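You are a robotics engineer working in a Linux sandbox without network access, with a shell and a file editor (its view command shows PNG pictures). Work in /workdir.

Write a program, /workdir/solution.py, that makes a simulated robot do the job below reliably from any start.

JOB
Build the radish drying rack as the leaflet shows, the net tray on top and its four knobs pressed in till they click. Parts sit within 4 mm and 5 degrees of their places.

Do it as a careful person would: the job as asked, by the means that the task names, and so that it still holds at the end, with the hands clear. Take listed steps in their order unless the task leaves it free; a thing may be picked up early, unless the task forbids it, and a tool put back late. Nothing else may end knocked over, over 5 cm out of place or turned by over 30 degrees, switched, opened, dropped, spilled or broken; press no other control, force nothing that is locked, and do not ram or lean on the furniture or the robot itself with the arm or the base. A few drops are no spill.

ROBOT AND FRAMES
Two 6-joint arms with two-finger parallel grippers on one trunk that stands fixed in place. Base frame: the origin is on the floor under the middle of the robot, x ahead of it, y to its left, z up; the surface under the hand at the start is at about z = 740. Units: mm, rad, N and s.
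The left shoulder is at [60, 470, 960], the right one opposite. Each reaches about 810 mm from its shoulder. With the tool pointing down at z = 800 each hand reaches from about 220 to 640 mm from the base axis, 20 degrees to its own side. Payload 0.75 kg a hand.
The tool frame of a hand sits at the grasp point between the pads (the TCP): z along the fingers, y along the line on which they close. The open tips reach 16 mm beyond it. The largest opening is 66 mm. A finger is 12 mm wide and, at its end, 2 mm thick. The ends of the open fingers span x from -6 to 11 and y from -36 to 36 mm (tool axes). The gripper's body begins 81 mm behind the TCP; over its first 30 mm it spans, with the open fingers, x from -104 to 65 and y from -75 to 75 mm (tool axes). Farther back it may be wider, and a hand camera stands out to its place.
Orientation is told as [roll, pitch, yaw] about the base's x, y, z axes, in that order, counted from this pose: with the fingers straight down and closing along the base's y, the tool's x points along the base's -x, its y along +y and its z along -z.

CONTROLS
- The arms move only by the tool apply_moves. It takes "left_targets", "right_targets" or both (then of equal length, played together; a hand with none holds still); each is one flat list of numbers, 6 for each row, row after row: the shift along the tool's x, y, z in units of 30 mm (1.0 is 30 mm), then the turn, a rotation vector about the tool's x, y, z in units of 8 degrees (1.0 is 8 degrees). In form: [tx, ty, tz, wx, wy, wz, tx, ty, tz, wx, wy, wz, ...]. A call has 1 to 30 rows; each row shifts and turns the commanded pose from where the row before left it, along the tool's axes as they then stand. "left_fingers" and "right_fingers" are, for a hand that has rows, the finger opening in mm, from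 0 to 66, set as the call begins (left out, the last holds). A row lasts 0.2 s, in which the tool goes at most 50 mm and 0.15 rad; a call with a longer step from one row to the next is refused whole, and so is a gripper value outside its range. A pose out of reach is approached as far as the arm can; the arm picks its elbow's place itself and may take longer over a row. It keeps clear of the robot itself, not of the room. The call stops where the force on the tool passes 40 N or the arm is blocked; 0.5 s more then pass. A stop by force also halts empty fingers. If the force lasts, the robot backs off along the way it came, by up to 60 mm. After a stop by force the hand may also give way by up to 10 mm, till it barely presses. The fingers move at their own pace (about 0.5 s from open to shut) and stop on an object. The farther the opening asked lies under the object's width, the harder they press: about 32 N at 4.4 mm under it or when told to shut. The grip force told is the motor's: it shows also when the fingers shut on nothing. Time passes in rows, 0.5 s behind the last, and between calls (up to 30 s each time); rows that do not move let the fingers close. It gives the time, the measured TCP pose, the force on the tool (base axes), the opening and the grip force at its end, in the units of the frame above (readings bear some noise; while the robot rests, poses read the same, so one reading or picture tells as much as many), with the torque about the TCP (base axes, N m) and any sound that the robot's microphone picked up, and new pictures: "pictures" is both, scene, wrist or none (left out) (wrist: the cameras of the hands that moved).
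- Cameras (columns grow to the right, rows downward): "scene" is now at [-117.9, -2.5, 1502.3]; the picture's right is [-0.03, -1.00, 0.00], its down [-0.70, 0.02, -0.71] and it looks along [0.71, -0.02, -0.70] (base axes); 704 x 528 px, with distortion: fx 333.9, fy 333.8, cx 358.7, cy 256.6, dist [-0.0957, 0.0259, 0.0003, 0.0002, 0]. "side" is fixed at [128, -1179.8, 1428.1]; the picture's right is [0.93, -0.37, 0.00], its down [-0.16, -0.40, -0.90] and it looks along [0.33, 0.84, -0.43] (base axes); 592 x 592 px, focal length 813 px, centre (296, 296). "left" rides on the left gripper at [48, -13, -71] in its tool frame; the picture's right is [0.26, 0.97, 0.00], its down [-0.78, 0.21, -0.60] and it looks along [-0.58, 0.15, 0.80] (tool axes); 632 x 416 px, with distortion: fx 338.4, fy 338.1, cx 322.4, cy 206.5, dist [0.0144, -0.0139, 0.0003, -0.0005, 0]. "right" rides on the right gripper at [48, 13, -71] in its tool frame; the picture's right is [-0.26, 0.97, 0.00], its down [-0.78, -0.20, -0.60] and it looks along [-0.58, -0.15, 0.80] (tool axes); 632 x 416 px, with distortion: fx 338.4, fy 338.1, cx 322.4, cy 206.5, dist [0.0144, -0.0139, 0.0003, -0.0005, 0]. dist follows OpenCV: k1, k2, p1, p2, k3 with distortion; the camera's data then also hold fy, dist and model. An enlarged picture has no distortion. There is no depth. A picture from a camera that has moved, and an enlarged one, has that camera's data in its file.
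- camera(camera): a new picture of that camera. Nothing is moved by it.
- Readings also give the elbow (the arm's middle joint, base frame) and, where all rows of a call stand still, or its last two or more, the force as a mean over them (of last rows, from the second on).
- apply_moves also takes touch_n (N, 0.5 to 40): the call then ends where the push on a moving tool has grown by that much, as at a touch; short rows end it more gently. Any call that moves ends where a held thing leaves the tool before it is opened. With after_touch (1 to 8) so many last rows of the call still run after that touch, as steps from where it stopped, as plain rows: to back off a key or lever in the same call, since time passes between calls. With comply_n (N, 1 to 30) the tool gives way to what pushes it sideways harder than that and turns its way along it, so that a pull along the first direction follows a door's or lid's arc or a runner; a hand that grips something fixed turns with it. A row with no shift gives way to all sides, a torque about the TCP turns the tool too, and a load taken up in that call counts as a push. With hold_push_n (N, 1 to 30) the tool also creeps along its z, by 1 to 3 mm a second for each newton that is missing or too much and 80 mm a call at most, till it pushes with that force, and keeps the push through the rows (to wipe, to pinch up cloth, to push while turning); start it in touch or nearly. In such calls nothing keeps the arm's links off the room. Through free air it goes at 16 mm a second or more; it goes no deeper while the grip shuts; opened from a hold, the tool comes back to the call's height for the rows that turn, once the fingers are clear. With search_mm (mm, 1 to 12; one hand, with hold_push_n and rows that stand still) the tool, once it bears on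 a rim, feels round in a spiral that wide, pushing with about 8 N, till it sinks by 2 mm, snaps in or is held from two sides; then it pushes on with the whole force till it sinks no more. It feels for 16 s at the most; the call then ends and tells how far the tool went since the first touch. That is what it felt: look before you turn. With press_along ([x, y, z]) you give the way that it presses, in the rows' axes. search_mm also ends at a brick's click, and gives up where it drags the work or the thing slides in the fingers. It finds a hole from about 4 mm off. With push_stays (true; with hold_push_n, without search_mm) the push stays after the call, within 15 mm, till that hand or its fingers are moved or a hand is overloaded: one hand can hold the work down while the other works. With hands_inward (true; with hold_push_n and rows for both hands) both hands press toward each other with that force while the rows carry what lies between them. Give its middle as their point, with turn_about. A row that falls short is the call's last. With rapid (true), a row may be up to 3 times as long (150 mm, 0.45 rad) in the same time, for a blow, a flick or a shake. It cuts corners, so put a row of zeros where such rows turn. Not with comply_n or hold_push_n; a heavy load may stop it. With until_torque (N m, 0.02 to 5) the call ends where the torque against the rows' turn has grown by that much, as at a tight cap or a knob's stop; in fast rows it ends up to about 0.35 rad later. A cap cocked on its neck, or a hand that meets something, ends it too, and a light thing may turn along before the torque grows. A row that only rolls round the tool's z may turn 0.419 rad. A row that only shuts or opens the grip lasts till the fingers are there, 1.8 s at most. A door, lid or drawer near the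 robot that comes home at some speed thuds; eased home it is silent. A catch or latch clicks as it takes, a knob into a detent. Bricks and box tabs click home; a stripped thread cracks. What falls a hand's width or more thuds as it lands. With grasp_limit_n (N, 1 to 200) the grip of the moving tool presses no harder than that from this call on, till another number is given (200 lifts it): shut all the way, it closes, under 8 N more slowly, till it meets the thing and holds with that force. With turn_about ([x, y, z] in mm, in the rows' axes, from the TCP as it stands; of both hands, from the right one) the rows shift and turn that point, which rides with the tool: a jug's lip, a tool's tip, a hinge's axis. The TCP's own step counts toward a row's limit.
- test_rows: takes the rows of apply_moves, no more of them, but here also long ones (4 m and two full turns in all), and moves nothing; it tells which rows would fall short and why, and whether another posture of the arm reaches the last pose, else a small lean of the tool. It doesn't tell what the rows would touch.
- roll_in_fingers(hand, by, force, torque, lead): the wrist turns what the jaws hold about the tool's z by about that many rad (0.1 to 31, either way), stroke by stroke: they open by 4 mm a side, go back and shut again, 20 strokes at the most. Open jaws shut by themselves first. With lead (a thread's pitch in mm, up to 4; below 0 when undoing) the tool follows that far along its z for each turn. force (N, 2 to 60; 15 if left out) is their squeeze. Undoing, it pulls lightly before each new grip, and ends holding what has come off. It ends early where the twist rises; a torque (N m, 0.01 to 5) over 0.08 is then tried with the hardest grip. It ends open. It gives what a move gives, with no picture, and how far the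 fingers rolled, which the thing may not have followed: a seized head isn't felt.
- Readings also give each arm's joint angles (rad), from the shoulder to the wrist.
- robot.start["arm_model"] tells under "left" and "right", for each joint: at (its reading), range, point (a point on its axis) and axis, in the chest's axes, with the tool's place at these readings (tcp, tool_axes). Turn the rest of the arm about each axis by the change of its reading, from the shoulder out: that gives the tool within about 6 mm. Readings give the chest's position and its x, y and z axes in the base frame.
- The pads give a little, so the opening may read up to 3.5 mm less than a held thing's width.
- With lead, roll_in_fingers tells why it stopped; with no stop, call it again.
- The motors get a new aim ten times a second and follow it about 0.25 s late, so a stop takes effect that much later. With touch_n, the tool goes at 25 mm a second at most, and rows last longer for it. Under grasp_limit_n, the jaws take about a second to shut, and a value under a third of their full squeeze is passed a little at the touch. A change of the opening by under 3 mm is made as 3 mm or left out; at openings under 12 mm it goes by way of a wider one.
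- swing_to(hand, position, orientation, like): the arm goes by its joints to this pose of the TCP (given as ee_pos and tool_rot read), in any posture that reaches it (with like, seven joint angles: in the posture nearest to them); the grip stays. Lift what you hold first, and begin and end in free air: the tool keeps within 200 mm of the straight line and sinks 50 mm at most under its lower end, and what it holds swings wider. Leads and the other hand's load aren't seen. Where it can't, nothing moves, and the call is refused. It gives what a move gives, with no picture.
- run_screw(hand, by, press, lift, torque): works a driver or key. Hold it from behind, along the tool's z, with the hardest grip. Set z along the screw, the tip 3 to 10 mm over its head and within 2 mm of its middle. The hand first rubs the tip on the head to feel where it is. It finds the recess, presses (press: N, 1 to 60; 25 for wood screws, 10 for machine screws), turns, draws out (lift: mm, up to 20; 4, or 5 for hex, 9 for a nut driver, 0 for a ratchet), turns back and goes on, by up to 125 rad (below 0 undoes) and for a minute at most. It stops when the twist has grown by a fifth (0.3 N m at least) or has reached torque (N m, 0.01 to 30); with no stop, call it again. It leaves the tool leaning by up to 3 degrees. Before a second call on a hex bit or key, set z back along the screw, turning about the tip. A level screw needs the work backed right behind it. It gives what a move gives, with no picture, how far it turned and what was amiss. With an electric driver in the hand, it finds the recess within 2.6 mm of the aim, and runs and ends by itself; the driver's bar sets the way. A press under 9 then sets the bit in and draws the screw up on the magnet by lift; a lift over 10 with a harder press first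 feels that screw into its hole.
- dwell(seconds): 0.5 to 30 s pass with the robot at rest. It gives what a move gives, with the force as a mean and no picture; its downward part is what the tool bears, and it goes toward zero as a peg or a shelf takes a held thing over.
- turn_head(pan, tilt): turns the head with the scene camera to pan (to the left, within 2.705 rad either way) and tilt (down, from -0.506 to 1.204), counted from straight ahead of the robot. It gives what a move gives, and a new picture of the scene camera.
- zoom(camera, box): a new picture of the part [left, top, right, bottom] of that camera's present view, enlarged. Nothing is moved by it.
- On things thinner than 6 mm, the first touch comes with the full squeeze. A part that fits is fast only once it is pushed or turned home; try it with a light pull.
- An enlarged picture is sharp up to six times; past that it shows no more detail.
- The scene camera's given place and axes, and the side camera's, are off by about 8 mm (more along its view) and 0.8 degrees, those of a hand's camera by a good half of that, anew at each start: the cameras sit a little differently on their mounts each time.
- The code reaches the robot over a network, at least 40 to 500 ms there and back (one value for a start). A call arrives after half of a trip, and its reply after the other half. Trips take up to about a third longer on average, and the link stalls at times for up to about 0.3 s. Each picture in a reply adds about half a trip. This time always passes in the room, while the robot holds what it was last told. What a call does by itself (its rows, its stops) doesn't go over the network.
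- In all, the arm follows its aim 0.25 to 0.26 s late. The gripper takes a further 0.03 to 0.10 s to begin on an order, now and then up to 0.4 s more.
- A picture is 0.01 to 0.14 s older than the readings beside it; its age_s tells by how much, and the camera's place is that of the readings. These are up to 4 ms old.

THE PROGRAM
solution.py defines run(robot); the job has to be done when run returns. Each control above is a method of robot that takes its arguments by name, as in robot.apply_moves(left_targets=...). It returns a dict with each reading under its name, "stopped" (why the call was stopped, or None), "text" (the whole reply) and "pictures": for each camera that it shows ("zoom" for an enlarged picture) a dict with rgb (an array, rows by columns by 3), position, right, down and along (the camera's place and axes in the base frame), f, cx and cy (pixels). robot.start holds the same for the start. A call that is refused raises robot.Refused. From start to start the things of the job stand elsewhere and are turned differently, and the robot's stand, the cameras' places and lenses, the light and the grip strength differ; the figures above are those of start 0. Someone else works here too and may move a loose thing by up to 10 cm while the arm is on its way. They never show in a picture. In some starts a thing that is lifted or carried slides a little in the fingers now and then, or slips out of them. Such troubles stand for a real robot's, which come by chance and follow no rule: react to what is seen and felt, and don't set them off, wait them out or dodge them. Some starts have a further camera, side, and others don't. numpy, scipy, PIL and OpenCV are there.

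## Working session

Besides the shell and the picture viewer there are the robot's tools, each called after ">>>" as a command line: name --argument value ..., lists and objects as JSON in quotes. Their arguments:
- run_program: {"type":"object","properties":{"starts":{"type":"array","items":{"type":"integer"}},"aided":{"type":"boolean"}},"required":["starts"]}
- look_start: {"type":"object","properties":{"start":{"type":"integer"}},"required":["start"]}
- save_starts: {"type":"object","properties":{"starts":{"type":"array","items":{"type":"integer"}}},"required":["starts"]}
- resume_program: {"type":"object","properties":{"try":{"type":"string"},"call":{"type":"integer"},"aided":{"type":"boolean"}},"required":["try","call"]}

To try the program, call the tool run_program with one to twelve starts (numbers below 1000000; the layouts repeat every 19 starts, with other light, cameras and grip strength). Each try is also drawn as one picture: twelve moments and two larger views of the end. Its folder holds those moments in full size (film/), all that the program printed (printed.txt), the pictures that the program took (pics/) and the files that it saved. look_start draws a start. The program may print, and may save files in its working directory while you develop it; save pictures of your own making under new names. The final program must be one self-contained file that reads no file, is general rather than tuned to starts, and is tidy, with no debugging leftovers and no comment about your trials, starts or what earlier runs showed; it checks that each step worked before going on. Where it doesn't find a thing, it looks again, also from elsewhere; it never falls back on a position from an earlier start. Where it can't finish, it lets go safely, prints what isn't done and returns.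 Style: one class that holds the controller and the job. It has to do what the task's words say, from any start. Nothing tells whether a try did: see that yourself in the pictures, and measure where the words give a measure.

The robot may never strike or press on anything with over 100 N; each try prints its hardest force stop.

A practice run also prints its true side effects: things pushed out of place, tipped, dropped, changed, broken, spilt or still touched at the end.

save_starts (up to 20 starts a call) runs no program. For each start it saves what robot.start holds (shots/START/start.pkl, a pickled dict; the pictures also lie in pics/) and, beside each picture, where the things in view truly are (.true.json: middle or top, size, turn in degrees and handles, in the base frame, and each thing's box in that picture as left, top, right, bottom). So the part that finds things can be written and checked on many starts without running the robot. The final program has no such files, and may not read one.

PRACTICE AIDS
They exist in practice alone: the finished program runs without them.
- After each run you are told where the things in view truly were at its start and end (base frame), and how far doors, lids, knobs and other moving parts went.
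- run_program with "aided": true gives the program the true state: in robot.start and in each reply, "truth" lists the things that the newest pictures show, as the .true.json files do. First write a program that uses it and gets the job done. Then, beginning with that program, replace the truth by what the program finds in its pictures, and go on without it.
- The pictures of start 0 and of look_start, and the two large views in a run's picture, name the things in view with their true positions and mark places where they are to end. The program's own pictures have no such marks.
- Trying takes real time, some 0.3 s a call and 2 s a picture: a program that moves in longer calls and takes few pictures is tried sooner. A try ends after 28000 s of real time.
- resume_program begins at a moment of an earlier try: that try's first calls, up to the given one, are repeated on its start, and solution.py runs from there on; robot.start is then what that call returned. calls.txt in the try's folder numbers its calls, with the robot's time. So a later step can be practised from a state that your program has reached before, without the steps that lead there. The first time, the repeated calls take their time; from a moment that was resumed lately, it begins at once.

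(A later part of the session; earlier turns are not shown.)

```bash
cd /workdir && cat src/h_job.py | sed -n 1,420p
```

```text
# ---------------------------------------------------------------- the job

STEPS = [("drip tray", "drip tray"), ("lower posts", "post"), ("slatted tray", "slatted tray"),
         ("upper posts", "post"), ("net tray", "net tray"), ("knobs", "knob")]  # name, kind of part
PATIENCE = 8  # troubles without a part being added
WORKTOP = [(x, y, TABLE_Z) for x in (190, 800) for y in (-760, 760)] + [(600, 0, 1000)]
SITES = [pose((x, y, TABLE_Z), about_z(turn)) for x in range(440, 561, 20) for y in range(-260, 261, 15)
         for turn in np.radians(np.arange(0, 180, 15))]
LOOKOUTS = [(520, 330, -1.4), (330, 200, -0.3), (330, 420, 0.3), (560, 260, -0.7)]  # x, y, heading on the left side
TRAY_LOOKOUTS = [(20, 190, 0, 0, 0), (-110, 150, 0, 28, 0), (-20, 170, 0, 15, 80), (0, 190, 0, 30, 160),
                 (-20, 170, 0, 15, -80), (-40, 170, 1.3, 25, 0), (-40, 170, -1.3, 25, 0)]  # ahead, up, turn, tilt, roll
RESISTANCE = 6.5  # N; a larger upward force tells that the hand or its load rests on something
TOUCH = 3.6  # N; on the way down, so much more than the load's weight tells that it has met something
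CAUTION = np.array([0.08, 0.08, 0.02])
LEAD = 0.4  # a hand that meets resistance strays outward, so it aims this much short
PLAYS = {"post": 1.3, "knob": 2.0} | dict.fromkeys(TRAYS, 1.5)  # mm and degrees; further out of line, a part jams
UPRIGHT = 1.05  # degrees; a post that is let go leaning more may jump out of its socket
FRESH_HOLD = spread(2, 2)  # how well it is known where a part lies in the fingers that have just shut on it
SAME_GRASP = spread(12, 8)
FULL_GRIP, PAD_GIVE = 200, 3.5
GRIPS = dict.fromkeys(WIDTHS, FULL_GRIP) | {"knob": 8}  # N; squeezed hard, a knob that slips shoots off like a pip
SLID_OUT = 5.0  # a lying part that has slid so far toward the fingertips is barely held
KNOB_PROUD = 2.3  # a knob that has not clicked stands this much above its seat


class RackBuilder:
    """Drives both arms and builds the rack. A step that goes wrong raises RuntimeError."""

    def __init__(self, robot):
        self.robot = robot
        self.arms = [make_arm("left"), make_arm("right")]
        self.head, self.head_picture = frame(np.eye(4)), None
        self.lens = frame(np.eye(4), self.head)
        self.things, self.fence, self.table = [], np.zeros((0, 3)), None
        self.awkward, self.missed, self.clicked, self.snapped = [], [], set(), False
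        self.site, self.surveyed, self.calibrated = None, False, False
        self.undoing, self.undone = False, False
        self.step, self.setbacks = 0, 0
        self.read(robot.start)
        for arm in self.arms:
            arm.aim = arm.q.copy()

    # ------------------------------------------------------------ moving

    def read(self, reply):
        """Takes in the readings of a reply, and what was heard: a knob's click, or something that fell."""
        heard = str(reply.get("heard", ""))
        self.snapped |= "snap" in heard
        self.surveyed &= "thud" not in heard
        for arm in self.arms:
            turn = Rotation.from_euler("xyz", reply[f"{arm.name}_tool_rot"]).as_matrix() @ TOOL_DOWN
            arm.q = backward(pose(reply[f"{arm.name}_ee_pos"] - arm.shoulder, turn))
            arm.width = reply[f"{arm.name}_gripper_width"]
            arm.force = np.array(reply.get(f"{arm.name}_mean force", reply[f"{arm.name}_ft_force"]))
            arm.hand.T = hand_pose(arm, arm.q)
            for side, finger in zip((-1, 1), arm.fingers):
                finger.T = pose((0, side * arm.width / 2, 0))

    def send(self, arm, aims, opening=None, **options):
        """Takes the commanded pose through these joint aims."""
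        aims = [q for a, b in zip([arm.aim] + aims, aims) for q in joint_line(a, b, 48, eased=False)]
        if opening is not None:
            options[f"{arm.name}_fingers"] = opening
        for first in range(0, len(aims), 30):
            batch = aims[first:first + 30]
            options[f"{arm.name}_targets"] = rows_between([arm.aim] + batch).ravel().tolist()
            reply = self.robot.apply_moves(**options)
            self.read(reply)
            halted = reply["stopped"] or "out of reach" in reply["text"]
            arm.aim = arm.q.copy() if halted else batch[-1]
            if halted:
                arm.way, arm.sag = np.zeros(6), np.zeros(6)
            if arm.held and arm.width < 3:
                self.things = [thing for thing in self.things if arm.held not in lineage(thing)]
                lost, arm.held = arm.held, None
                raise RuntimeError(f"the {lost.kind} slipped out of the {arm.name} hand")
            if halted:
                raise RuntimeError(f"the {arm.name} arm stopped: {reply['stopped'] or 'out of reach'}")
        return reply

    def drive(self, arm, path, **options):
        """Moves the joints along a path through free air, each aimed ahead by its friction."""
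        q, aims = arm.q, []
        for goal in path:
            arm.way = np.where(np.abs(goal - q) > 1e-4, np.sign(goal - q), arm.way)
            q = goal
            aims.append(aim_for(arm, q))
        self.send(arm, aims, **options)
        arm.sag += 0.5 * (q - arm.q)

    def slide(self, arm, point, goal, step=5.0, height_weight=1.0, caution=0.004):
        """Takes a point of the hand straight to goal. The command only shifts, as small turns get lost."""
        start, first = carry(arm.hand.T, point), arm.q
        q, aims = arm.q, [arm.aim]
        count = int(np.linalg.norm(goal - start) / step) + 1
        for place in np.linspace(start, goal, count + 1)[1:]:
            aim = shifted_aim(aims[-1], shift_for(arm, q, arm.way, point, place, height_weight, caution))
            moved, arm.way = give_way(arm.way, aim - aims[-1], friction(arm, q))
            q = q + moved
            aims.append(aim)
        self.send(arm, aims[1:])
        unforeseen = (np.abs(q - first) < 1e-4) & (np.abs(arm.q - first) > 0.002)
        arm.way = np.where(unforeseen, np.sign(arm.q - first), arm.way)

    def settle(self, arm, point, goal, height=1.5, tries=5):
        """Brings a point of the hand onto goal, in height to within height; gives how far it stays above."""
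        for _ in range(tries):
            miss = goal - carry(arm.hand.T, point)
            if np.hypot(*miss[:2]) < 0.7 and abs(miss[2]) < height or miss[2] < 0 and arm.force[2] > RESISTANCE:
                break
            self.slide(arm, point, goal, 12, 0.7 / height)
        return (carry(arm.hand.T, point) - goal)[2]

    def lift(self, arm, point, by):
        """Raises a point of the hand straight up, the first part of the way with care."""
        start = carry(arm.hand.T, point)
        for height in (5, 11, by, by):
            if carry(arm.hand.T, point)[2] < start[2] + height - 3:
                self.slide(arm, point, start + height * UP, 4)

    def square_up(self, arm, T, tolerance):
        """Turns the hand to T, first a little aside so that the last turn is large enough to be followed."""
        for _ in range(4):
            miss = rotation_vector(T[:3, :3] @ arm.hand.T[:3, :3].T)
            if np.linalg.norm(miss / np.radians(tolerance)) < 1:
                break
            goal = self.reach(arm, T)
            arm.sag += arm.aim - aim_for(arm, arm.q)
            self.drive(arm, [goal + (0, -0.004, 0, 0, 0.03, 0), goal])

    def reach(self, arm, T):
        """The joints for a hand pose."""
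        q = joints_for(arm, T)
        if q is None:
            raise RuntimeError(f"the {arm.name} arm cannot reach")
        return q

    def points(self, *left_out):
        """All that the arms keep clear of, apart from these things and what they bear."""
        return obstacles([t for t in self.things if not any(node in left_out for node in lineage(t))], self.fence)

    def travel(self, arm, T, **options):
        """Takes the hand to T, clear of everything."""
        arm.slack = np.eye(4)
        path = route(arm, self.reach(arm, T), self.points(arm.held))
        if path is None:
            raise RuntimeError(f"there is no free way for the {arm.name} arm")
        self.drive(arm, path, **options)

    def visit(self, arm, T):
        """Takes the empty hand to a lookout; tells whether there was room for it."""
        q = joints_for(arm, T, 0.05)
        if q is None or clearance(arm, q, self.points(), 66) < SAFE_GAP + 5:
            return False
        self.travel(arm, T, opening=66)
        return True

    def set_fingers(self, arm, opening, grip=FULL_GRIP):
        self.send(arm, [arm.aim] * 2, opening=opening, **({} if opening else {"grasp_limit_n": grip}))

    def park(self, *arms):
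        """Takes the arms out of each other's way and out of the head's view."""
        for arm in arms:
            T = pose((330, 640 * arm.side, 1060), leaning(0.56 * arm.side, 0))
            if arm.held:
                T = hand_pose(arm, raised(arm, np.r_[0.56 * arm.side, arm.q[1:]], 1060, 0))
            if np.linalg.norm(place_of(arm.hand) - T[:3, 3]) < 40:
                continue
            if route(arm, self.reach(arm, T), self.points(arm.held)) is None:
                self.drive(arm, joint_line(arm.q, raised(arm, arm.q, place_of(arm.hand)[2] + 70, 0), 15))
            self.travel(arm, T)

    def make_way(self, arm):
        self.park(*(other for other in self.arms if other is not arm))

    # ------------------------------------------------------------ seeing

    def hand_view(self, arm):
        return make_view(self.send(arm, [arm.aim], pictures="wrist")["pictures"][arm.name], arm.camera)

    def head_view(self, points, lens):
        """A sharp view of the region round the points, put together from enlarged pictures."""
        picture = self.head_picture
        local = carry(inverse(self.head.T), points)
        pixels = picture["f"] * local[:, :2] / local[:, 2:] + (picture["cx"], picture["cy"])
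        (left, top), (right, bottom) = np.clip([pixels.min(0) - 6, pixels.max(0) + 6], 0, picture["rgb"].shape[1::-1])
        cuts = np.linspace(left, right, int(0.7 * (right - left) / (bottom - top)) + 2)
        boxes = [(max(left, a - 4), top, min(right, b + 4), bottom) for a, b in zip(cuts, cuts[1:])]
        tiles = [self.robot.zoom(camera="scene", box=[int(v) for v in box])["pictures"]["zoom"] for box in boxes]
        return make_view(stitch(tiles), lens)

    def turn_head(self, pan):
        self.head_picture = self.robot.turn_head(pan=pan, tilt=0.85)["pictures"]["scene"]
        self.head.T = camera_pose(self.head_picture)

    def calibrate_head(self):
        """Finds how the scene camera sits on its mount from the trays, which lie flat and are of known size."""
        self.turn_head(0.0)
        self.lens.T = np.eye(4)
        view, trays = balance(self.head_view(WORKTOP, self.lens)), []
        table = table_cells(view)[1]
        for kind in TRAYS[::-1]:
            tray = part(kind, seek_tray(view, trays, table, kind, 0))
            if agreement(fit([view], [tray], [(tray, spread(6, (1, 1, 3)))])[0])[0] > 0.55:
                trays.append(part(kind, pose((*tray.T[:2, 3], TABLE_Z), about_z(bearing(tray.T[:, 0])))))
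        for _ in range(2):
            fit([view], trays, [(self.lens, spread(8, 0.8))] + [(t, leeway(t, 15, 3)) for t in trays], search=False)

    def missing(self, kind):
        return COUNTS[kind] - len(of_kind(self.things, kind))

    def gather(self, view, hands):
        """Adds the posts and knobs that lie about in a view, as far as any are missing."""
        for kind in ("knob", "post"):
            for _ in range(self.missing(kind)):
                self.things += find_stray(view, self.things + hands, self.table, kind)

    def survey(self):
        """Finds all parts anew, and what else stands on the table."""
        self.park(*self.arms)
        held = [thing for arm in self.arms for thing in family(self.things, arm.hand)]
        boards = [board.T for board in of_kind(self.things, "board")]
        for pan in (0.0, 0.15, -0.15):
            self.turn_head(pan)
            view = balance(self.head_view(WORKTOP, self.lens))
            bare, table = table_cells(view)
            things = find_kit(view, table, [kind for kind in TRAYS if not of_kind(held, kind)], boards)
            lacking = [kind for kind in TRAYS + ["board"] if len(of_kind(things + held, kind)) < COUNTS[kind]]
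            if not lacking:
                break
        else:
            raise RuntimeError(f"the {lacking[0]} is not to be seen")
        for tray in of_kind(things, TRAYS[-1]):
            if self.undone and tray.parent is None:
                things += occupants(view, things, tray, "knob", CORNERS, sharpest)
        foreign = clutter(view, things, bare)
        self.things, self.table, self.fence = things + held, table & ~foreign, fence_round(foreign)
        self.gather(view, [])
        if not held:
            self.search_closely()
        self.awkward = [thing for thing in of_kind(self.things, "post", "knob") if thing.parent is None]
        self.surveyed = True

    def search_closely(self):
        """Looks with the hand cameras, from several sides, for posts and knobs that the head cannot see."""
        for arm, (x, y, heading) in itertools.product(self.arms, LOOKOUTS):
            if self.calibrated and (self.missing("post") > 0 or self.missing("knob") > 0):
                self.make_way(arm)
                if self.visit(arm, pose((x, y * arm.side, 1050), leaning(heading * arm.side, 0))):
                    view = self.hand_view(arm)
                    fit([view], self.things + arm.fingers, [(arm.hand, spread(3, 0.6))], wanted=self.things)
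                    self.gather(balance(view), arm.fingers)

    def calibrate_camera(self, arm, views):
        """Finds where the camera sits on the hand from the open fingers, which are all that these views share."""
        view = SimpleNamespace(**vars(views[0]) | {"rgb": np.median([view.rgb for view in views], axis=0)})
        before, results = arm.camera.T, []
        for depth in range(-12, 13, 3):
            arm.camera.T = twist(np.array(MOUNTS[arm.name])) @ pose(depth * UP)
            for doubt in (spread((3, 3, 2), 0.4), spread(1, 0.3)):
                groups, _ = fit([view], arm.fingers, [(arm.camera, doubt)])
            results.append((agreement(groups)[0], arm.camera.T))
        arm.camera.T = max(results, key=lambda result: result[0])[1]
        arm.sightings = [(q, T @ before @ inverse(arm.camera.T), doubt) for q, T, doubt in arm.sightings]

    def calibrate_arm(self, arm, tray):
        """Finds the arm's errors from pictures of a tray."""
        arm.sightings, arm.errors, views = [], np.zeros(18), []
        heading = bearing(place_of(tray) - arm.shoulder)
        near = max(0.0, np.linalg.norm((place_of(tray) - arm.shoulder)[:2]) - 500)
        for ahead, height, turn, tilt, roll in TRAY_LOOKOUTS:
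            place = place_of(tray) + about_z(heading) @ (ahead - near, 0, height)
            if not self.visit(arm, pose(place, leaning(heading + turn, tilt, roll))):
                continue
            views.append(self.hand_view(arm))
            self.calibrate_camera(arm, views)
            doubt = spread(*((14, 3.5), (8, 2.5), (5, 1.5))[min(len(arm.sightings), 2)])
            groups, left = fit(views[-1:], self.things + arm.fingers, [(arm.hand, doubt)], wanted=self.things)
            share, count = agreement(groups)
            if share > 0.7 and count > 60:
                arm.sightings.append((arm.q, arm.hand.T, left[0] + spread(0.5, 0.12)))
            if arm.sightings:
                learn_errors(arm)
            arm.hand.T = hand_pose(arm, arm.q)

    def calibrate(self):
        """Calibrates the head, then each arm over its nearest tray; again if that was moved meanwhile."""
        self.park(*self.arms)
        self.calibrate_head()
        self.survey()
        arms = self.arms
        for _ in range(3):
            trays = [min(of_kind(self.things, *TRAYS), key=lambda t: np.linalg.norm(place_of(t) - arm.shoulder))
                     for arm in arms]
            for arm, tray in zip(arms, trays):
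                self.make_way(arm)
                self.calibrate_arm(arm, tray)
            self.survey()
            arms = [arm for arm, tray in zip(arms, trays) if len(arm.sightings) < 4
                    or np.linalg.norm(place_of(of_kind(self.things, tray.kind)[0]) - place_of(tray)) > 3]
            if not arms:
                self.calibrated = True
                return self.search_closely()
        raise RuntimeError(f"the {arms[0].name} arm could not be calibrated")

    def check_hold(self, arm, view):
        """Sees how the load sits in the fingers; it may have slid or turned between them."""
        thing, hold, results = arm.held, arm.held.T, []
        for handicap, doubt in ((0, thing.doubt), (0.05, FRESH_HOLD), (0.1, spread((7, 1.5, 7), (2, 12, 2)))):
            thing.parent, thing.T = frame(np.eye(4), arm.hand), hold
            groups, left = fit([view], self.things + arm.fingers, [(thing.parent, doubt)], wanted=[thing])
            attach(thing, arm.hand)
            results.append((agreement(groups)[0] - handicap, thing.T, left[0] + spread(0.2, 0.2)))
        share, thing.T, thing.doubt = max(results, key=lambda result: result[0])
        return share

    def look(self, arm, target, play=1.0):
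        """Corrects from fresh pictures where the hand, its load and a target are; play scales the target's doubt."""
        views = [self.hand_view(arm)]
        if arm.held:
            askew = self.check_hold(arm, views[0]) < 0.15 or arm.width < WIDTHS[arm.held.kind] - PAD_GIVE
            if askew and not arm.fumbled:
                arm.fumbled = True
                raise RuntimeError(f"the {arm.held.kind} has slid in the {arm.name} hand")
        if target is None:
            return views[0]
        if target.kind == "post" and abs(world(target)[2, 2]) < 0.05:
            self.see_prop(arm, views[0], target)
        root, scene = lineage(target)[-1], self.things + arm.fingers + [arm.body]
        group = family(self.things, root)
        wanted, free = list(group), [(arm.hand, spread(1.5, 0.4)), (root, leeway(root, 5, 2))]
        if target is not root:
            sway = (0.4, 0.4, 0.3) if target.kind in TRAYS else (1.5, 1.5, 0)
            free.append((target, play * spread((0.6, 0.6, 0.4), sway)))
        if arm.held and arm.held.kind in TRAYS:
            lens = frame(np.eye(4), self.lens)
            views.append(self.head_view(skins([target, arm.held]), lens))
            wanted.append(arm.held)
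            free += [(lens, spread(2, 0.1)), (arm.held, spread(0.5, 0.3))]
        elif arm.held and sum(len(edges.points) for edges in visible_edges(views[0], scene, group)) < 25:
            return views[0]
        groups, _ = fit(views, scene, free, wanted)
        share, count = agreement(groups, [target])
        if agreement(groups, group)[0] < (0.42 if group[1:] else 0.5) or share < 0.4 and count > 50:
            raise RuntimeError(f"the {target.kind} is not where it was")
        keep_pose(arm)
        return views[0]

    def see_prop(self, arm, view, post):
        """Sees whether a post that seemed flat to the head lies with one end on something."""
        flat, middle, results = post.T, pose(POST_BODY / 2 * UP), []
        rise = 50 * unit(place_of(self.lens) - place_of(post))
        for pitch in np.radians((0, 11, -11, 22, -22)):
            post.T = shifted(flat @ middle @ pose(turn=about_y(pitch)) @ inverse(middle), abs(pitch) * rise)
            groups, _ = fit([view], self.things + arm.fingers, [(post, leeway(post, 5, 2))], wanted=[post])
            results.append((agreement(groups)[0] - 0.1 * (pitch != 0), post.T))
        post.T = max(results, key=lambda result: result[0])[1]

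    def see_lean(self, arm, socket):
        """Sees by how many degrees the post in the hand leans in the socket that it stands in."""
        post, view = arm.held, self.hand_view(arm)
        post.parent, post.T = socket, np.eye(4)
        free = [(arm.hand, spread(1.2, 0.4)), (post, spread((0.25, 0.25, 0.1), (2, 2, 0)))]
        fit([view], self.things + arm.fingers, free, [post, socket.parent])
        attach(post, arm.hand)
        keep_pose(arm)
        return angle_between(world(post)[:3, 2], world(socket)[:3, 2])

    def see_neighbours(self, arm, view, thing):
        """Corrects from a view where the things round a lying thing are."""
        for other in self.things:
            if other.parent is None and other is not thing and KDTree(skins([other])).query(place_of(thing))[0] < 60:
                before, group = other.T, family(self.things, other)
                if not borne_out(view, [t for t in self.things if t not in group] + arm.fingers, group):
                    other.T = before

    # ------------------------------------------------------------ handling

    def ways_to_take(self, thing, makeshift=False):
        """The ways to take a thing as everything stands now; those that have failed before cost more."""
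        for arm in self.arms:
            arm.slack = np.eye(4)
        ways = takings(self.arms, thing, self.points(thing), makeshift)
        for way, (T, hold) in itertools.product(ways, self.missed):
            way.cost += 2.5 * np.all(np.abs(untwist(way.hold @ inverse(world(thing)) @ T @ inverse(hold))) < SAME_GRASP)
        return ways

    def plan(self, thing, goal):
        """The best arm and hold for bringing a thing to goal; after setbacks it also tries others."""
        return best_move(self.ways_to_take(thing), goal, self.points(thing), min(1.0, 0.4 * self.setbacks))

    def seize(self, arm, thing, hold):
        """Grips a thing so that it has the pose hold in the hand; tells whether, seen from near by, there was room."""
        opening = opening_for(part(thing.kind, hold))
        self.travel(arm, world(thing) @ inverse(hold) @ pose(-BACK_OFF * UP), opening=opening)
        view = self.look(arm, thing)
        T = world(thing) @ inverse(hold)
        if is_lying(thing):
            self.see_neighbours(arm, view, thing)
            if clearance(arm, self.reach(arm, T), self.points(thing), opening, low=True) < 1.5:
                return False
        self.square_up(arm, T @ pose((5 - BACK_OFF) * UP), 1.2)
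        self.slide(arm, TCP, carry(T, -20 * UP), 10)
        self.slide(arm, TCP, T[:3, 3] + 2 * UP, 7)
        self.settle(arm, TCP, T[:3, 3], 1.0, 3)
        if np.linalg.norm(place_of(arm.hand) - T[:3, 3]) < 7:
            self.set_fingers(arm, 0, GRIPS[thing.kind])
        if not -PAD_GIVE < arm.width - WIDTHS[thing.kind] < 1.5 + 11 * abs(hold[1, 2]):
            self.back_off(arm, opening)
            raise RuntimeError(f"the {arm.name} hand did not get hold of the {thing.kind}")
        thing.origin, thing.doubt, arm.held, arm.fumbled, self.snapped = world(thing), FRESH_HOLD, thing, False, False
        self.awkward = [other for other in self.awkward if other is not thing]
        attach(thing, arm.hand)
        return True

    def back_off(self, arm, opening):
        """Opens the fingers and draws the hand back along them."""
        self.set_fingers(arm, opening)
        self.slide(arm, TCP, carry(arm.hand.T, -BACK_OFF * UP), 10)
```

```bash
cd /workdir && cat src/h_job.py | sed -n 420,844p
```

```text
    def release(self, arm, seat, T):
        """Lets go of the load, which then has the pose T in the frame of seat, and draws the hand back."""
        thing, arm.held = arm.held, None
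        if thing:
            opening, thing.parent, thing.T = opening_for(thing), seat, T
            self.back_off(arm, opening)

    def glide(self, arm, point, goal, heights, slant):
        """Lowers a point of the hand to these heights above goal till it meets something; gives its offset from goal.

        It steers by slant times its drop at the most, for joints that turn back make the hand jump.
        """
        limit = RESISTANCE if arm.held.kind == "knob" and heights[0] < 12 else TOUCH - WEIGHTS[arm.held.kind]
        for height in heights:
            here = carry(arm.hand.T, point)
            aside, drop = (goal - here) * (1, 1, 0), here[2] - goal[2] - height
            if drop > 0.5:
                aside = unit(aside) * min(np.linalg.norm(aside), slant * drop)
                self.slide(arm, point, here + aside - drop * UP, 12, 0.5, CAUTION * (1 if slant > 0.3 else 3))
            if arm.force[2] > limit:
                self.send(arm, [arm.aim] * 4)
            if arm.force[2] > limit:
                break
        return carry(arm.hand.T, point) - goal

    def bear(self, arm, force):
        """Bears down on what the hand has met; the command shifts as the soft joints give, so the hand stays put."""
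        motion = jacobian(arm.q)[:3]
        shift = -force * motion @ (motion[2] / STIFFNESS)
        self.send(arm, [shifted_aim(arm.aim, share * shift) for share in (0.3, 0.65, 1)])

    def lower(self, arm, seat, goal, play):
        """Brings the load gently down to goal in the seat's frame, if it is in line within play; tells if it sits."""
        thing = arm.held

        def target(height):
            return shifted(world(frame(goal, seat)), height * UP)

        def glide(heights, slant):
            inward = LEAD * unit((arm.shoulder - place_of(arm.hand)) * (1, 1, 0))
            return self.glide(arm, carry(thing.T, foot(thing)), carry(target(0), foot(thing)) + inward, heights, slant)

        self.settle(arm, carry(thing.T, foot(thing)), carry(target(HOVER), foot(thing)), 4.0, 2)
        self.square_up(arm, target(HOVER) @ inverse(thing.T), (0.5, 0.5, 0.25) if thing.kind in TRAYS else 0.5)
        if seat is None:
            glide((22, 15, 10, 6, 3, 1, -1, -3), 0.4)
            return True
        if thing.kind == "post":
            self.send(arm, [arm.aim] * 2, grasp_limit_n=1)
        glide((24, 20, 18, 16.5), 0.8)
        self.look(arm, seat)
        miss = glide((15.5, 14.3, 13), 0.6)
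        if max(np.hypot(*miss[:2]), angle_between(world(thing)[:3, 2], target(0)[:3, 2])) > play:
            return False
        miss = glide((11, 9, 7, 5), 0.25)
        if thing.kind == "post":
            return self.stroke(arm, frame(goal, seat))
        if miss[2] > 9 or glide((2.6, 0.5, 0.5), 0.1)[2] > 2.3:
            return False
        self.bear(arm, WEIGHTS[thing.kind] + 0.5)
        return True

    def stroke(self, arm, socket):
        """Slides a light grip straight down a post, which seats it and sets it upright; tells whether it stands so."""
        post, points = arm.held, self.points(arm.held)
        self.check_hold(arm, self.hand_view(arm))
        if (place_of(post) - place_of(socket))[2] > 7.5:
            return False
        self.glide(arm, carry(post.T, grip_on(post)), carry(world(socket), grip_on(post)), (2.6, 0.5), 0.1)
        aside = np.zeros(3)
        for length, care in ((15, 10), (6, 3), (3, 1), (1.5, 0.2), (1.5, 0.1), (1.5, 0.1)):
            grip, lowest = carry(post.T, grip_on(post)), self.reach(arm, shifted(arm.hand.T, -(length + 2) * UP))
            if clearance(arm, lowest, points, opening_for(post)) > 1:
                self.slide(arm, grip, carry(arm.hand.T, grip) + aside - length * UP, 1.5, 0.5, care * CAUTION)
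                if self.see_lean(arm, socket) < UPRIGHT:
                    return True
                aside = carry(world(socket), grip_on(post)) - carry(world(post), grip_on(post))
        arm.fumbled = True
        raise RuntimeError("a post does not stand upright")

    def draw_out(self, arm, seat, goal):
        """Lifts the load straight up till it is clear of its seat."""
        if arm.held:
            height = (world(arm.held) - world(frame(goal, seat)))[2, 3]
            self.lift(arm, carry(arm.held.T, foot(arm.held)), HOVER - height)
            self.set_fingers(arm, 0, GRIPS[arm.held.kind])

    def leave(self, arm, seat, goal):
        """Leaves the load at goal, a pose in the frame of seat (None: on the table), and checks that it sits there."""
        thing = arm.held
        for attempt in range(6):
            arm.slack, hold, points = np.eye(4), thing.T, self.points(thing)
            play, whim = PLAYS[thing.kind] * (1 + 0.09 * attempt), 0.7 * (self.setbacks + attempt // 2)
            T = best_leaving(arm, thing.kind, hold, world(frame(goal, seat)), points, whim)[1]
            if T is None:
                arm.fumbled = True
                raise RuntimeError(f"the {thing.kind} cannot be set down as it is held")
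            goal = inverse(world(frame(np.eye(4), seat))) @ T @ hold
            self.travel(arm, vantage(arm, T, points))
            self.look(arm, seat)
            seated = False
            try:
                seated = angle_between(hold[:3, 2], thing.T[:3, 2]) < 5 and self.lower(arm, seat, goal, play)
            finally:
                if not seated:
                    self.draw_out(arm, seat, goal)
            if seated:
                break
        else:
            arm.fumbled = thing.kind not in TRAYS
            raise RuntimeError(f"the {thing.kind} does not go into its place")
        self.release(arm, seat, goal)
        self.look(arm, thing, 4.0)
        off, lean = inverse(goal) @ thing.T, {"post": 4, "knob": 8}.get(thing.kind, 2)
        if seat and (np.linalg.norm(off[:3, 3]) > 3 or angle_between(off[:3, 2], UP) > lean):
            attach(thing, None)
        elif seat and seat.kind in TRAYS:
            self.setbacks = 0

    def move(self, plan, seat, goal):
        """Takes the plan's thing, unless it is in the hand already, and leaves it at goal."""
        if plan.cost == np.inf:
            raise RuntimeError("a part cannot be brought to its place")
        arm, thing = plan.arm, plan.thing
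        self.make_way(arm)
        if not arm.held:
            self.missed.append((world(thing), plan.hold))
            if not self.seize(arm, thing, plan.hold):
                return
            self.missed.pop()
            self.lift(arm, carry(thing.T, foot(thing)), HOVER)
            self.look(arm, None)
            if is_lying(frame(thing.origin)) and (thing.T @ inverse(plan.hold))[2, 3] > SLID_OUT:
                seat, goal, self.surveyed = None, thing.origin, False
        self.leave(arm, seat, goal)

    def press(self, knob):
        """Presses a knob down with the shut fingers, ever harder, till it clicks."""
        points, options = self.points(knob), []
        for arm, tilt in itertools.product(self.arms, range(0, 57, 8)):
            arm.slack = np.eye(4)
            top = carry(world(knob), KNOB_HEAD * UP)
            poses = [pose(top) @ spin @ pose(turn=leaning(0, tilt)) @ pose(-FINGERTIP) for spin in SPINS]
            cost, T = best_station(arm, poses, points, None, 0.7 * self.setbacks)
            options.append((cost + tilt / 25 + np.linalg.norm(place_of(arm.hand) - top) / 2000, arm, T))
        _, arm, T = min(options, key=lambda option: option[0])
        if T is None:
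            raise RuntimeError("a knob cannot be reached from above")
        self.make_way(arm)
        self.travel(arm, shifted(T, HOVER * UP), opening=30)
        self.look(arm, knob, 2.0)
        self.set_fingers(arm, 0)
        top = carry(world(knob), KNOB_HEAD * UP)
        self.slide(arm, FINGERTIP, top + 5 * UP, 4)
        self.settle(arm, FINGERTIP, top + 2 * UP, 1.0)
        aims, motion, trim = [arm.aim], jacobian(arm.q), np.zeros(3)
        for push in np.arange(4, 52, 3.5):
            aims.append(aims[0] - push * motion[2] / STIFFNESS[1] + np.linalg.inv(motion)[:, :3] @ trim)
            self.send(arm, aims[-1:])
            trim += 0.7 * (top - carry(arm.hand.T, FINGERTIP)) * (1, 1, 0)
            if self.snapped or arm.force[2] > 35.5:
                break
        self.send(arm, aims[::-1])
        self.lift(arm, FINGERTIP, HOVER)
        if not self.snapped:
            raise RuntimeError("a knob does not click")
        self.snapped, self.setbacks = False, 0

    # ------------------------------------------------------------ building

    def loose(self, kind):
        """The parts of a kind that are not in the rack: one that is in a hand, or else all."""
        held = of_kind([arm.held for arm in self.arms if arm.held], kind)
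        return held or [thing for thing in of_kind(self.things, kind) if lineage(thing)[-1].kind != TRAYS[0]]

    def choose_site(self, base, knob_cost):
        """A pose for the rack that both arms reach well, if possible where its base stands now."""
        knobs, trays = self.loose("knob"), of_kind(self.things, *TRAYS)
        around = np.r_[self.fence, skins(of_kind(self.things, "board", *TRAYS[1:]))]
        around = around[np.unique(np.round(around[:, :2] / 6), axis=0, return_index=True)[1]]
        options = [(0.0, base.T)] + [(1.5, T) for T in SITES]
        options = [(cost + site_cost(self.arms, T, around), T) for cost, T in options]
        ways = {tray.kind: takings(self.arms, tray, self.points(tray, *knobs)) for tray in trays}
        points, best = self.points(*knobs, *trays), (np.inf, None)
        for cost, T in sorted(options, key=lambda option: option[0]):
            if cost >= best[0]:
                break
            track = sweep(base.T, T, 20)
            cost += sum(knob_cost for knob in knobs if in_the_way(track, skins([knob]), 12))
            if cost >= best[0] or in_the_way(track, around, 8):
                continue
            for more in building_costs(self.arms, T, {k: ways[k] for k in TRAYS[T is base.T:]}, points):
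                cost += max(0, more - 3)
                if cost >= best[0]:
                    break
            else:
                best = (cost, T)
        if best[1] is None:
            raise RuntimeError("there is no room for the rack")
        return best[1]

    def free_spots(self, thing, later):
        """Spots on the table for a thing: in reach, in view and clear of the present and the later things."""
        others, eye = [other for other in self.things + later if other is not thing], place_of(self.lens)
        spots = PLAN[::5, ::5][~grown(~self.table, 110 if thing.kind in TRAYS else 50)[::5, ::5]]
        room = KDTree(obstacles(others, self.fence)[:, :2]).query(spots)[0]
        spots = np.c_[spots, np.full(len(spots), TABLE_Z)]
        seen = cast(others, eye, unit(spots + 10 * UP - eye))[3] < 0
        reach = np.min([np.linalg.norm((spots - arm.shoulder)[:, :2], axis=1) for arm in self.arms], axis=0)
        edge, way = KDTree(PLAN[~self.table]).query(spots[:, :2])[0], np.linalg.norm(spots - place_of(thing), axis=1)
        order = np.abs(reach - 400) / 100 + 100 / (room + 1) + 70 / edge + way / 400
        spots = [spots[k] for k in np.argsort(order) if room[k] > 45 and seen[k] and reach[k] < 620]
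        while spots:
            yield spots[0]
            spots = [spot for spot in spots if np.linalg.norm(spot - spots[0]) > 90]

    def free_places(self, thing, later):
        """Places out of the way, each a seat and a pose in its frame: for a post the boards' holes, then the table."""
        posts, points = skins(of_kind(self.things, "post")), self.points(thing)
        for board, hole in itertools.product(of_kind(self.things, "board") if thing.kind == "post" else [], HOLES):
            if np.linalg.norm(posts - carry(world(board), hole), axis=1).min() > 20:
                yield board, pose(hole)
        for T in (T for spot in self.free_spots(thing, later) for T in resting_poses(thing.kind, spot)):
            if thing.kind not in TRAYS or gap_around(T, points) > 10:
                yield None, T

    def lay_aside(self, thing, goals, later, cost):
        """Leaves a thing where it can be taken to a goal at less than this cost, among the later things."""
        now, then = self.points(thing), obstacles([other for other in later if other is not thing], self.fence)
        ways = self.ways_to_take(thing, makeshift=True)
        for seat, T in self.free_places(thing, later):
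            plan = best_move(ways, world(frame(T, seat)), now)
            onward = takings(self.arms, part(thing.kind, T, seat), then) if plan.cost < np.inf else []
            if any(best_move(onward, goal, then).cost < cost for goal in goals):
                self.move(plan, seat, T)
                return True
        return False

    def put_back(self, arm):
        """Leaves a hand's load out of the way: a post in a board, a tray where it was, or else on a free spot."""
        thing, points = arm.held, self.points(arm.held)
        places = [(seat, T) for seat, T in self.free_places(thing, []) if seat is None or self.setbacks <= PATIENCE]
        if thing.kind not in TRAYS:
            lying = [set_down(thing.kind, pose(spot) @ spin @ pose(turn=world(thing)[:3, :3]))
                     for spot in self.free_spots(thing, []) for spin in SPINS[::3]]
            places += [(None, shifted(T, drop * UP)) for drop in (0, 10, 20, 40) for T in lying]
        elif gap_around(thing.origin, points) > 3:
            places.insert(0, (None, thing.origin))
        for seat, goal in places:
            if best_leaving(arm, thing.kind, thing.T, world(frame(goal, seat)), points)[0] < np.inf:
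                self.surveyed = False
                return self.leave(arm, seat, goal)
        raise RuntimeError(f"there is no place to put the {thing.kind} down")

    def clear_site(self):
        """Lays aside one knob or stray post that the rack would cover, hide or put out of reach; tells if it did."""
        base, eye = of_kind(self.things, TRAYS[0])[0], place_of(self.lens)
        track = [part(TRAYS[0], T) for T in sweep(base.T, self.site, 40)[1:-1]]
        for thing in list(self.awkward):
            built = rack(self.site, len(TRAYS) - (thing.kind == "post"))
            later = built + track + of_kind(self.things, "board", "knob")
            goals = [world(built[-1]) @ pose(corner) for corner in CORNERS]
            points = obstacles([other for other in later if other is not thing], self.fence)
            hidden = cast(built, eye, unit(place_of(thing) - eye)[None])[3][0] >= 0
            ways = [] if hidden else takings(self.arms, thing, points)
            if any(best_move(ways, goal, points).cost < FAIR_COST + 1 for goal in goals):
                self.awkward.remove(thing)
            elif self.lay_aside(thing, goals, later, FAIR_COST):
                return True
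        return False

    def set_base(self, base):
        """Slides the drip tray to where the rack can be built; at full reach it is too heavy to lift."""
        self.site = self.choose_site(base, np.inf)
        if self.site is base.T:
            return
        points = self.points(base)
        plan = best_slide(takings(self.arms, base, points), self.site, points)
        if plan.cost == np.inf:
            raise RuntimeError("the drip tray cannot be brought to its place")
        arm, self.surveyed = plan.arm, False
        self.make_way(arm)
        self.seize(arm, base, plan.hold)
        try:
            track = [T @ inverse(base.T) for T in sweep(world(base), self.site, 7)]
            self.drive(arm, [self.reach(arm, shifted(T, 3 * UP)) for T in track])
            self.settle(arm, TCP, track[-1][:3, 3], 1.5, 2)
        finally:
            self.release(arm, None, pose((*place_of(base)[:2], TABLE_Z), about_z(bearing(world(base)[:, 0]))))

    def hindrance(self, place):
        """How much a post at a place bars the way to the things that are still to be laid aside, from 0 to 1."""
        gap = min((np.linalg.norm(place_of(other) - place) for other in self.awkward), default=np.inf)
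        return 1 - gap / 600 if gap < 180 else 0

    def delay(self, thing, shoulder):
        """Orders posts or knobs: stray ones first, then those that bar the way, then the nearest; missed ones last."""
        place = place_of(thing)
        misses = sum(np.linalg.norm(T[:3, 3] - place) < 15 for T, _ in self.missed)
        rank = (thing.parent is not None) - 0.7 * self.hindrance(place) + 0.8 * misses
        return 1000 * rank + np.linalg.norm(place - shoulder)

    def fill_corner(self, tray, corners):
        """Puts a post or knob into one of these corners of a tray, or lays one ready for that."""
        kind, options = fastener(tray), []
        for corner in sorted(corners, key=lambda corner: kind == "post" and self.hindrance(carry(world(tray), corner))):
            goal = pose(corner + KNOB_PROUD * (kind == "knob") * UP)
            shoulder = self.arms[not any(corner is left for left in ordered_corners(tray)[:2])].shoulder
            for thing in sorted(self.loose(kind), key=lambda t: self.delay(t, shoulder)):
                plan = self.plan(thing, world(tray) @ goal)
                if plan.cost < FAIR_COST:
                    return self.move(plan, tray, goal)
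                options.append((plan, goal))
        plan, goal = min(options, key=lambda option: option[0].cost, default=(NO_PLAN, None))
        goals = [world(tray) @ pose(corner) for corner in corners]
        for thing in self.loose(kind) if plan.cost > FAIR_COST + 3 else []:
            if self.lay_aside(thing, goals, self.things, min(plan.cost - 2, 2 * FAIR_COST)):
                return
        if plan.cost < np.inf:
            return self.move(plan, tray, goal)
        if self.setbacks < 4 or self.undone:
            raise RuntimeError(f"a {kind} is {'out of reach' if options else 'not to be found'}")
        self.undoing, self.undone, self.setbacks = True, True, 0

    def take_off(self, top, seats):
        """Takes a post or the top tray off the rack again, to get at a part that has fallen into it or behind it."""
        for thing in of_kind([thing for thing in seats if thing], "post") or [top]:
            if self.lay_aside(thing, [world(thing)], self.things, 2 * FAIR_COST):
                self.surveyed &= thing is not top
                return
        raise RuntimeError(f"the {thing.kind} cannot be taken off the rack")

    def stack(self, below):
        """Sets the next tray on the four posts."""
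        tray = self.loose(TRAYS[TRAYS.index(below.kind) + 1])[0]
        self.clicked = set(range(len(CORNERS)))  # knobs that come with the tray have clicked before
        self.move(self.plan(tray, world(below) @ pose(TIER * UP)), below, pose(TIER * UP))
        self.surveyed &= tray.parent is None

    def fasten(self, tray, seats):
        """Presses the next knob that stands in the top tray; tells whether one was waiting."""
        self.clicked &= {k for k, knob in enumerate(seats) if knob}
        for k, knob in enumerate(seats):
            if knob and k not in self.clicked:
                self.press(knob)
                self.clicked.add(k)
                self.surveyed &= len(self.clicked) < len(seats)
                return True
        return False

    def advance(self):
        """Does the next thing that the leaflet asks for; tells whether anything was left to do."""
        if not self.calibrated:
            self.calibrate()
        if not self.surveyed:
            self.survey()
        base = of_kind(self.things, TRAYS[0])[0]
        built, top = family(self.things, base), top_tray(self.things, base)
        tier, corners = TRAYS.index(top.kind), ordered_corners(top)
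        seats = [standing_in(built, top, corner) for corner in corners]
        empty = [corner for corner, thing in zip(corners, seats) if not thing]
        if len(built) == 1 and (self.site is None or not same_stand(self.site, world(base))):
            self.site = self.choose_site(base, 0.3)
        settled = len(built) > 1 or same_stand(self.site, world(base))
        self.site = world(base) if settled else self.site
        self.step = min(1 + 2 * tier + (not empty), len(STEPS) - 1) if settled else 0
        due = STEPS[self.step][1]
        for arm in self.arms:
            if arm.held:
                unwanted = arm.held.kind != due or not empty and due == "knob" or self.undoing
                if unwanted or arm.fumbled or self.setbacks > 2:
                    self.put_back(arm)
                    return True
                break
        else:
            if self.fasten(top, seats) if due == "knob" else self.clear_site():
                return True
        self.undoing &= len(built) > 1 and bool(self.awkward or max(self.missing("post"), self.missing("knob")) > 0)
        if self.undoing:
            self.take_off(top, seats)
        elif not settled:
            self.set_base(base)
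        elif empty:
            self.fill_corner(top, empty)
            self.surveyed &= due == "knob" or not all(standing_in(self.things, top, corner) for corner in corners)
        elif due in TRAYS:
            self.stack(top)
        else:
            return False
        return True

    def get_clear(self):
        """Opens the empty hands and takes the arms away."""
        for arm in self.arms:
            if not arm.held and arm.width < 27:
                self.set_fingers(arm, 40)
        self.park(*self.arms)

    def work(self):
        """Builds the rack; after each trouble it looks at everything again."""
        trouble, troubles = "it takes too many steps", (RuntimeError, ValueError, LookupError, self.robot.Refused)
        for _ in range(120):
            try:
                if self.setbacks and not self.surveyed:
                    self.get_clear()
                if not self.advance():
                    print("The rack is built and its four knobs have clicked.")
                    return
            except troubles as error:
                self.surveyed, self.setbacks = False, self.setbacks + 1
                if self.setbacks > PATIENCE:
                    trouble = error
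                    break
        for arm in self.arms * 2:
            with contextlib.suppress(*troubles):
                if arm.held:
                    self.put_back(arm)
        with contextlib.suppress(*troubles):
            self.get_clear()
        print(f"Not done: {', '.join(name for name, _ in STEPS[self.step:])} ({trouble}).")


def run(robot):
    RackBuilder(robot).work()
```

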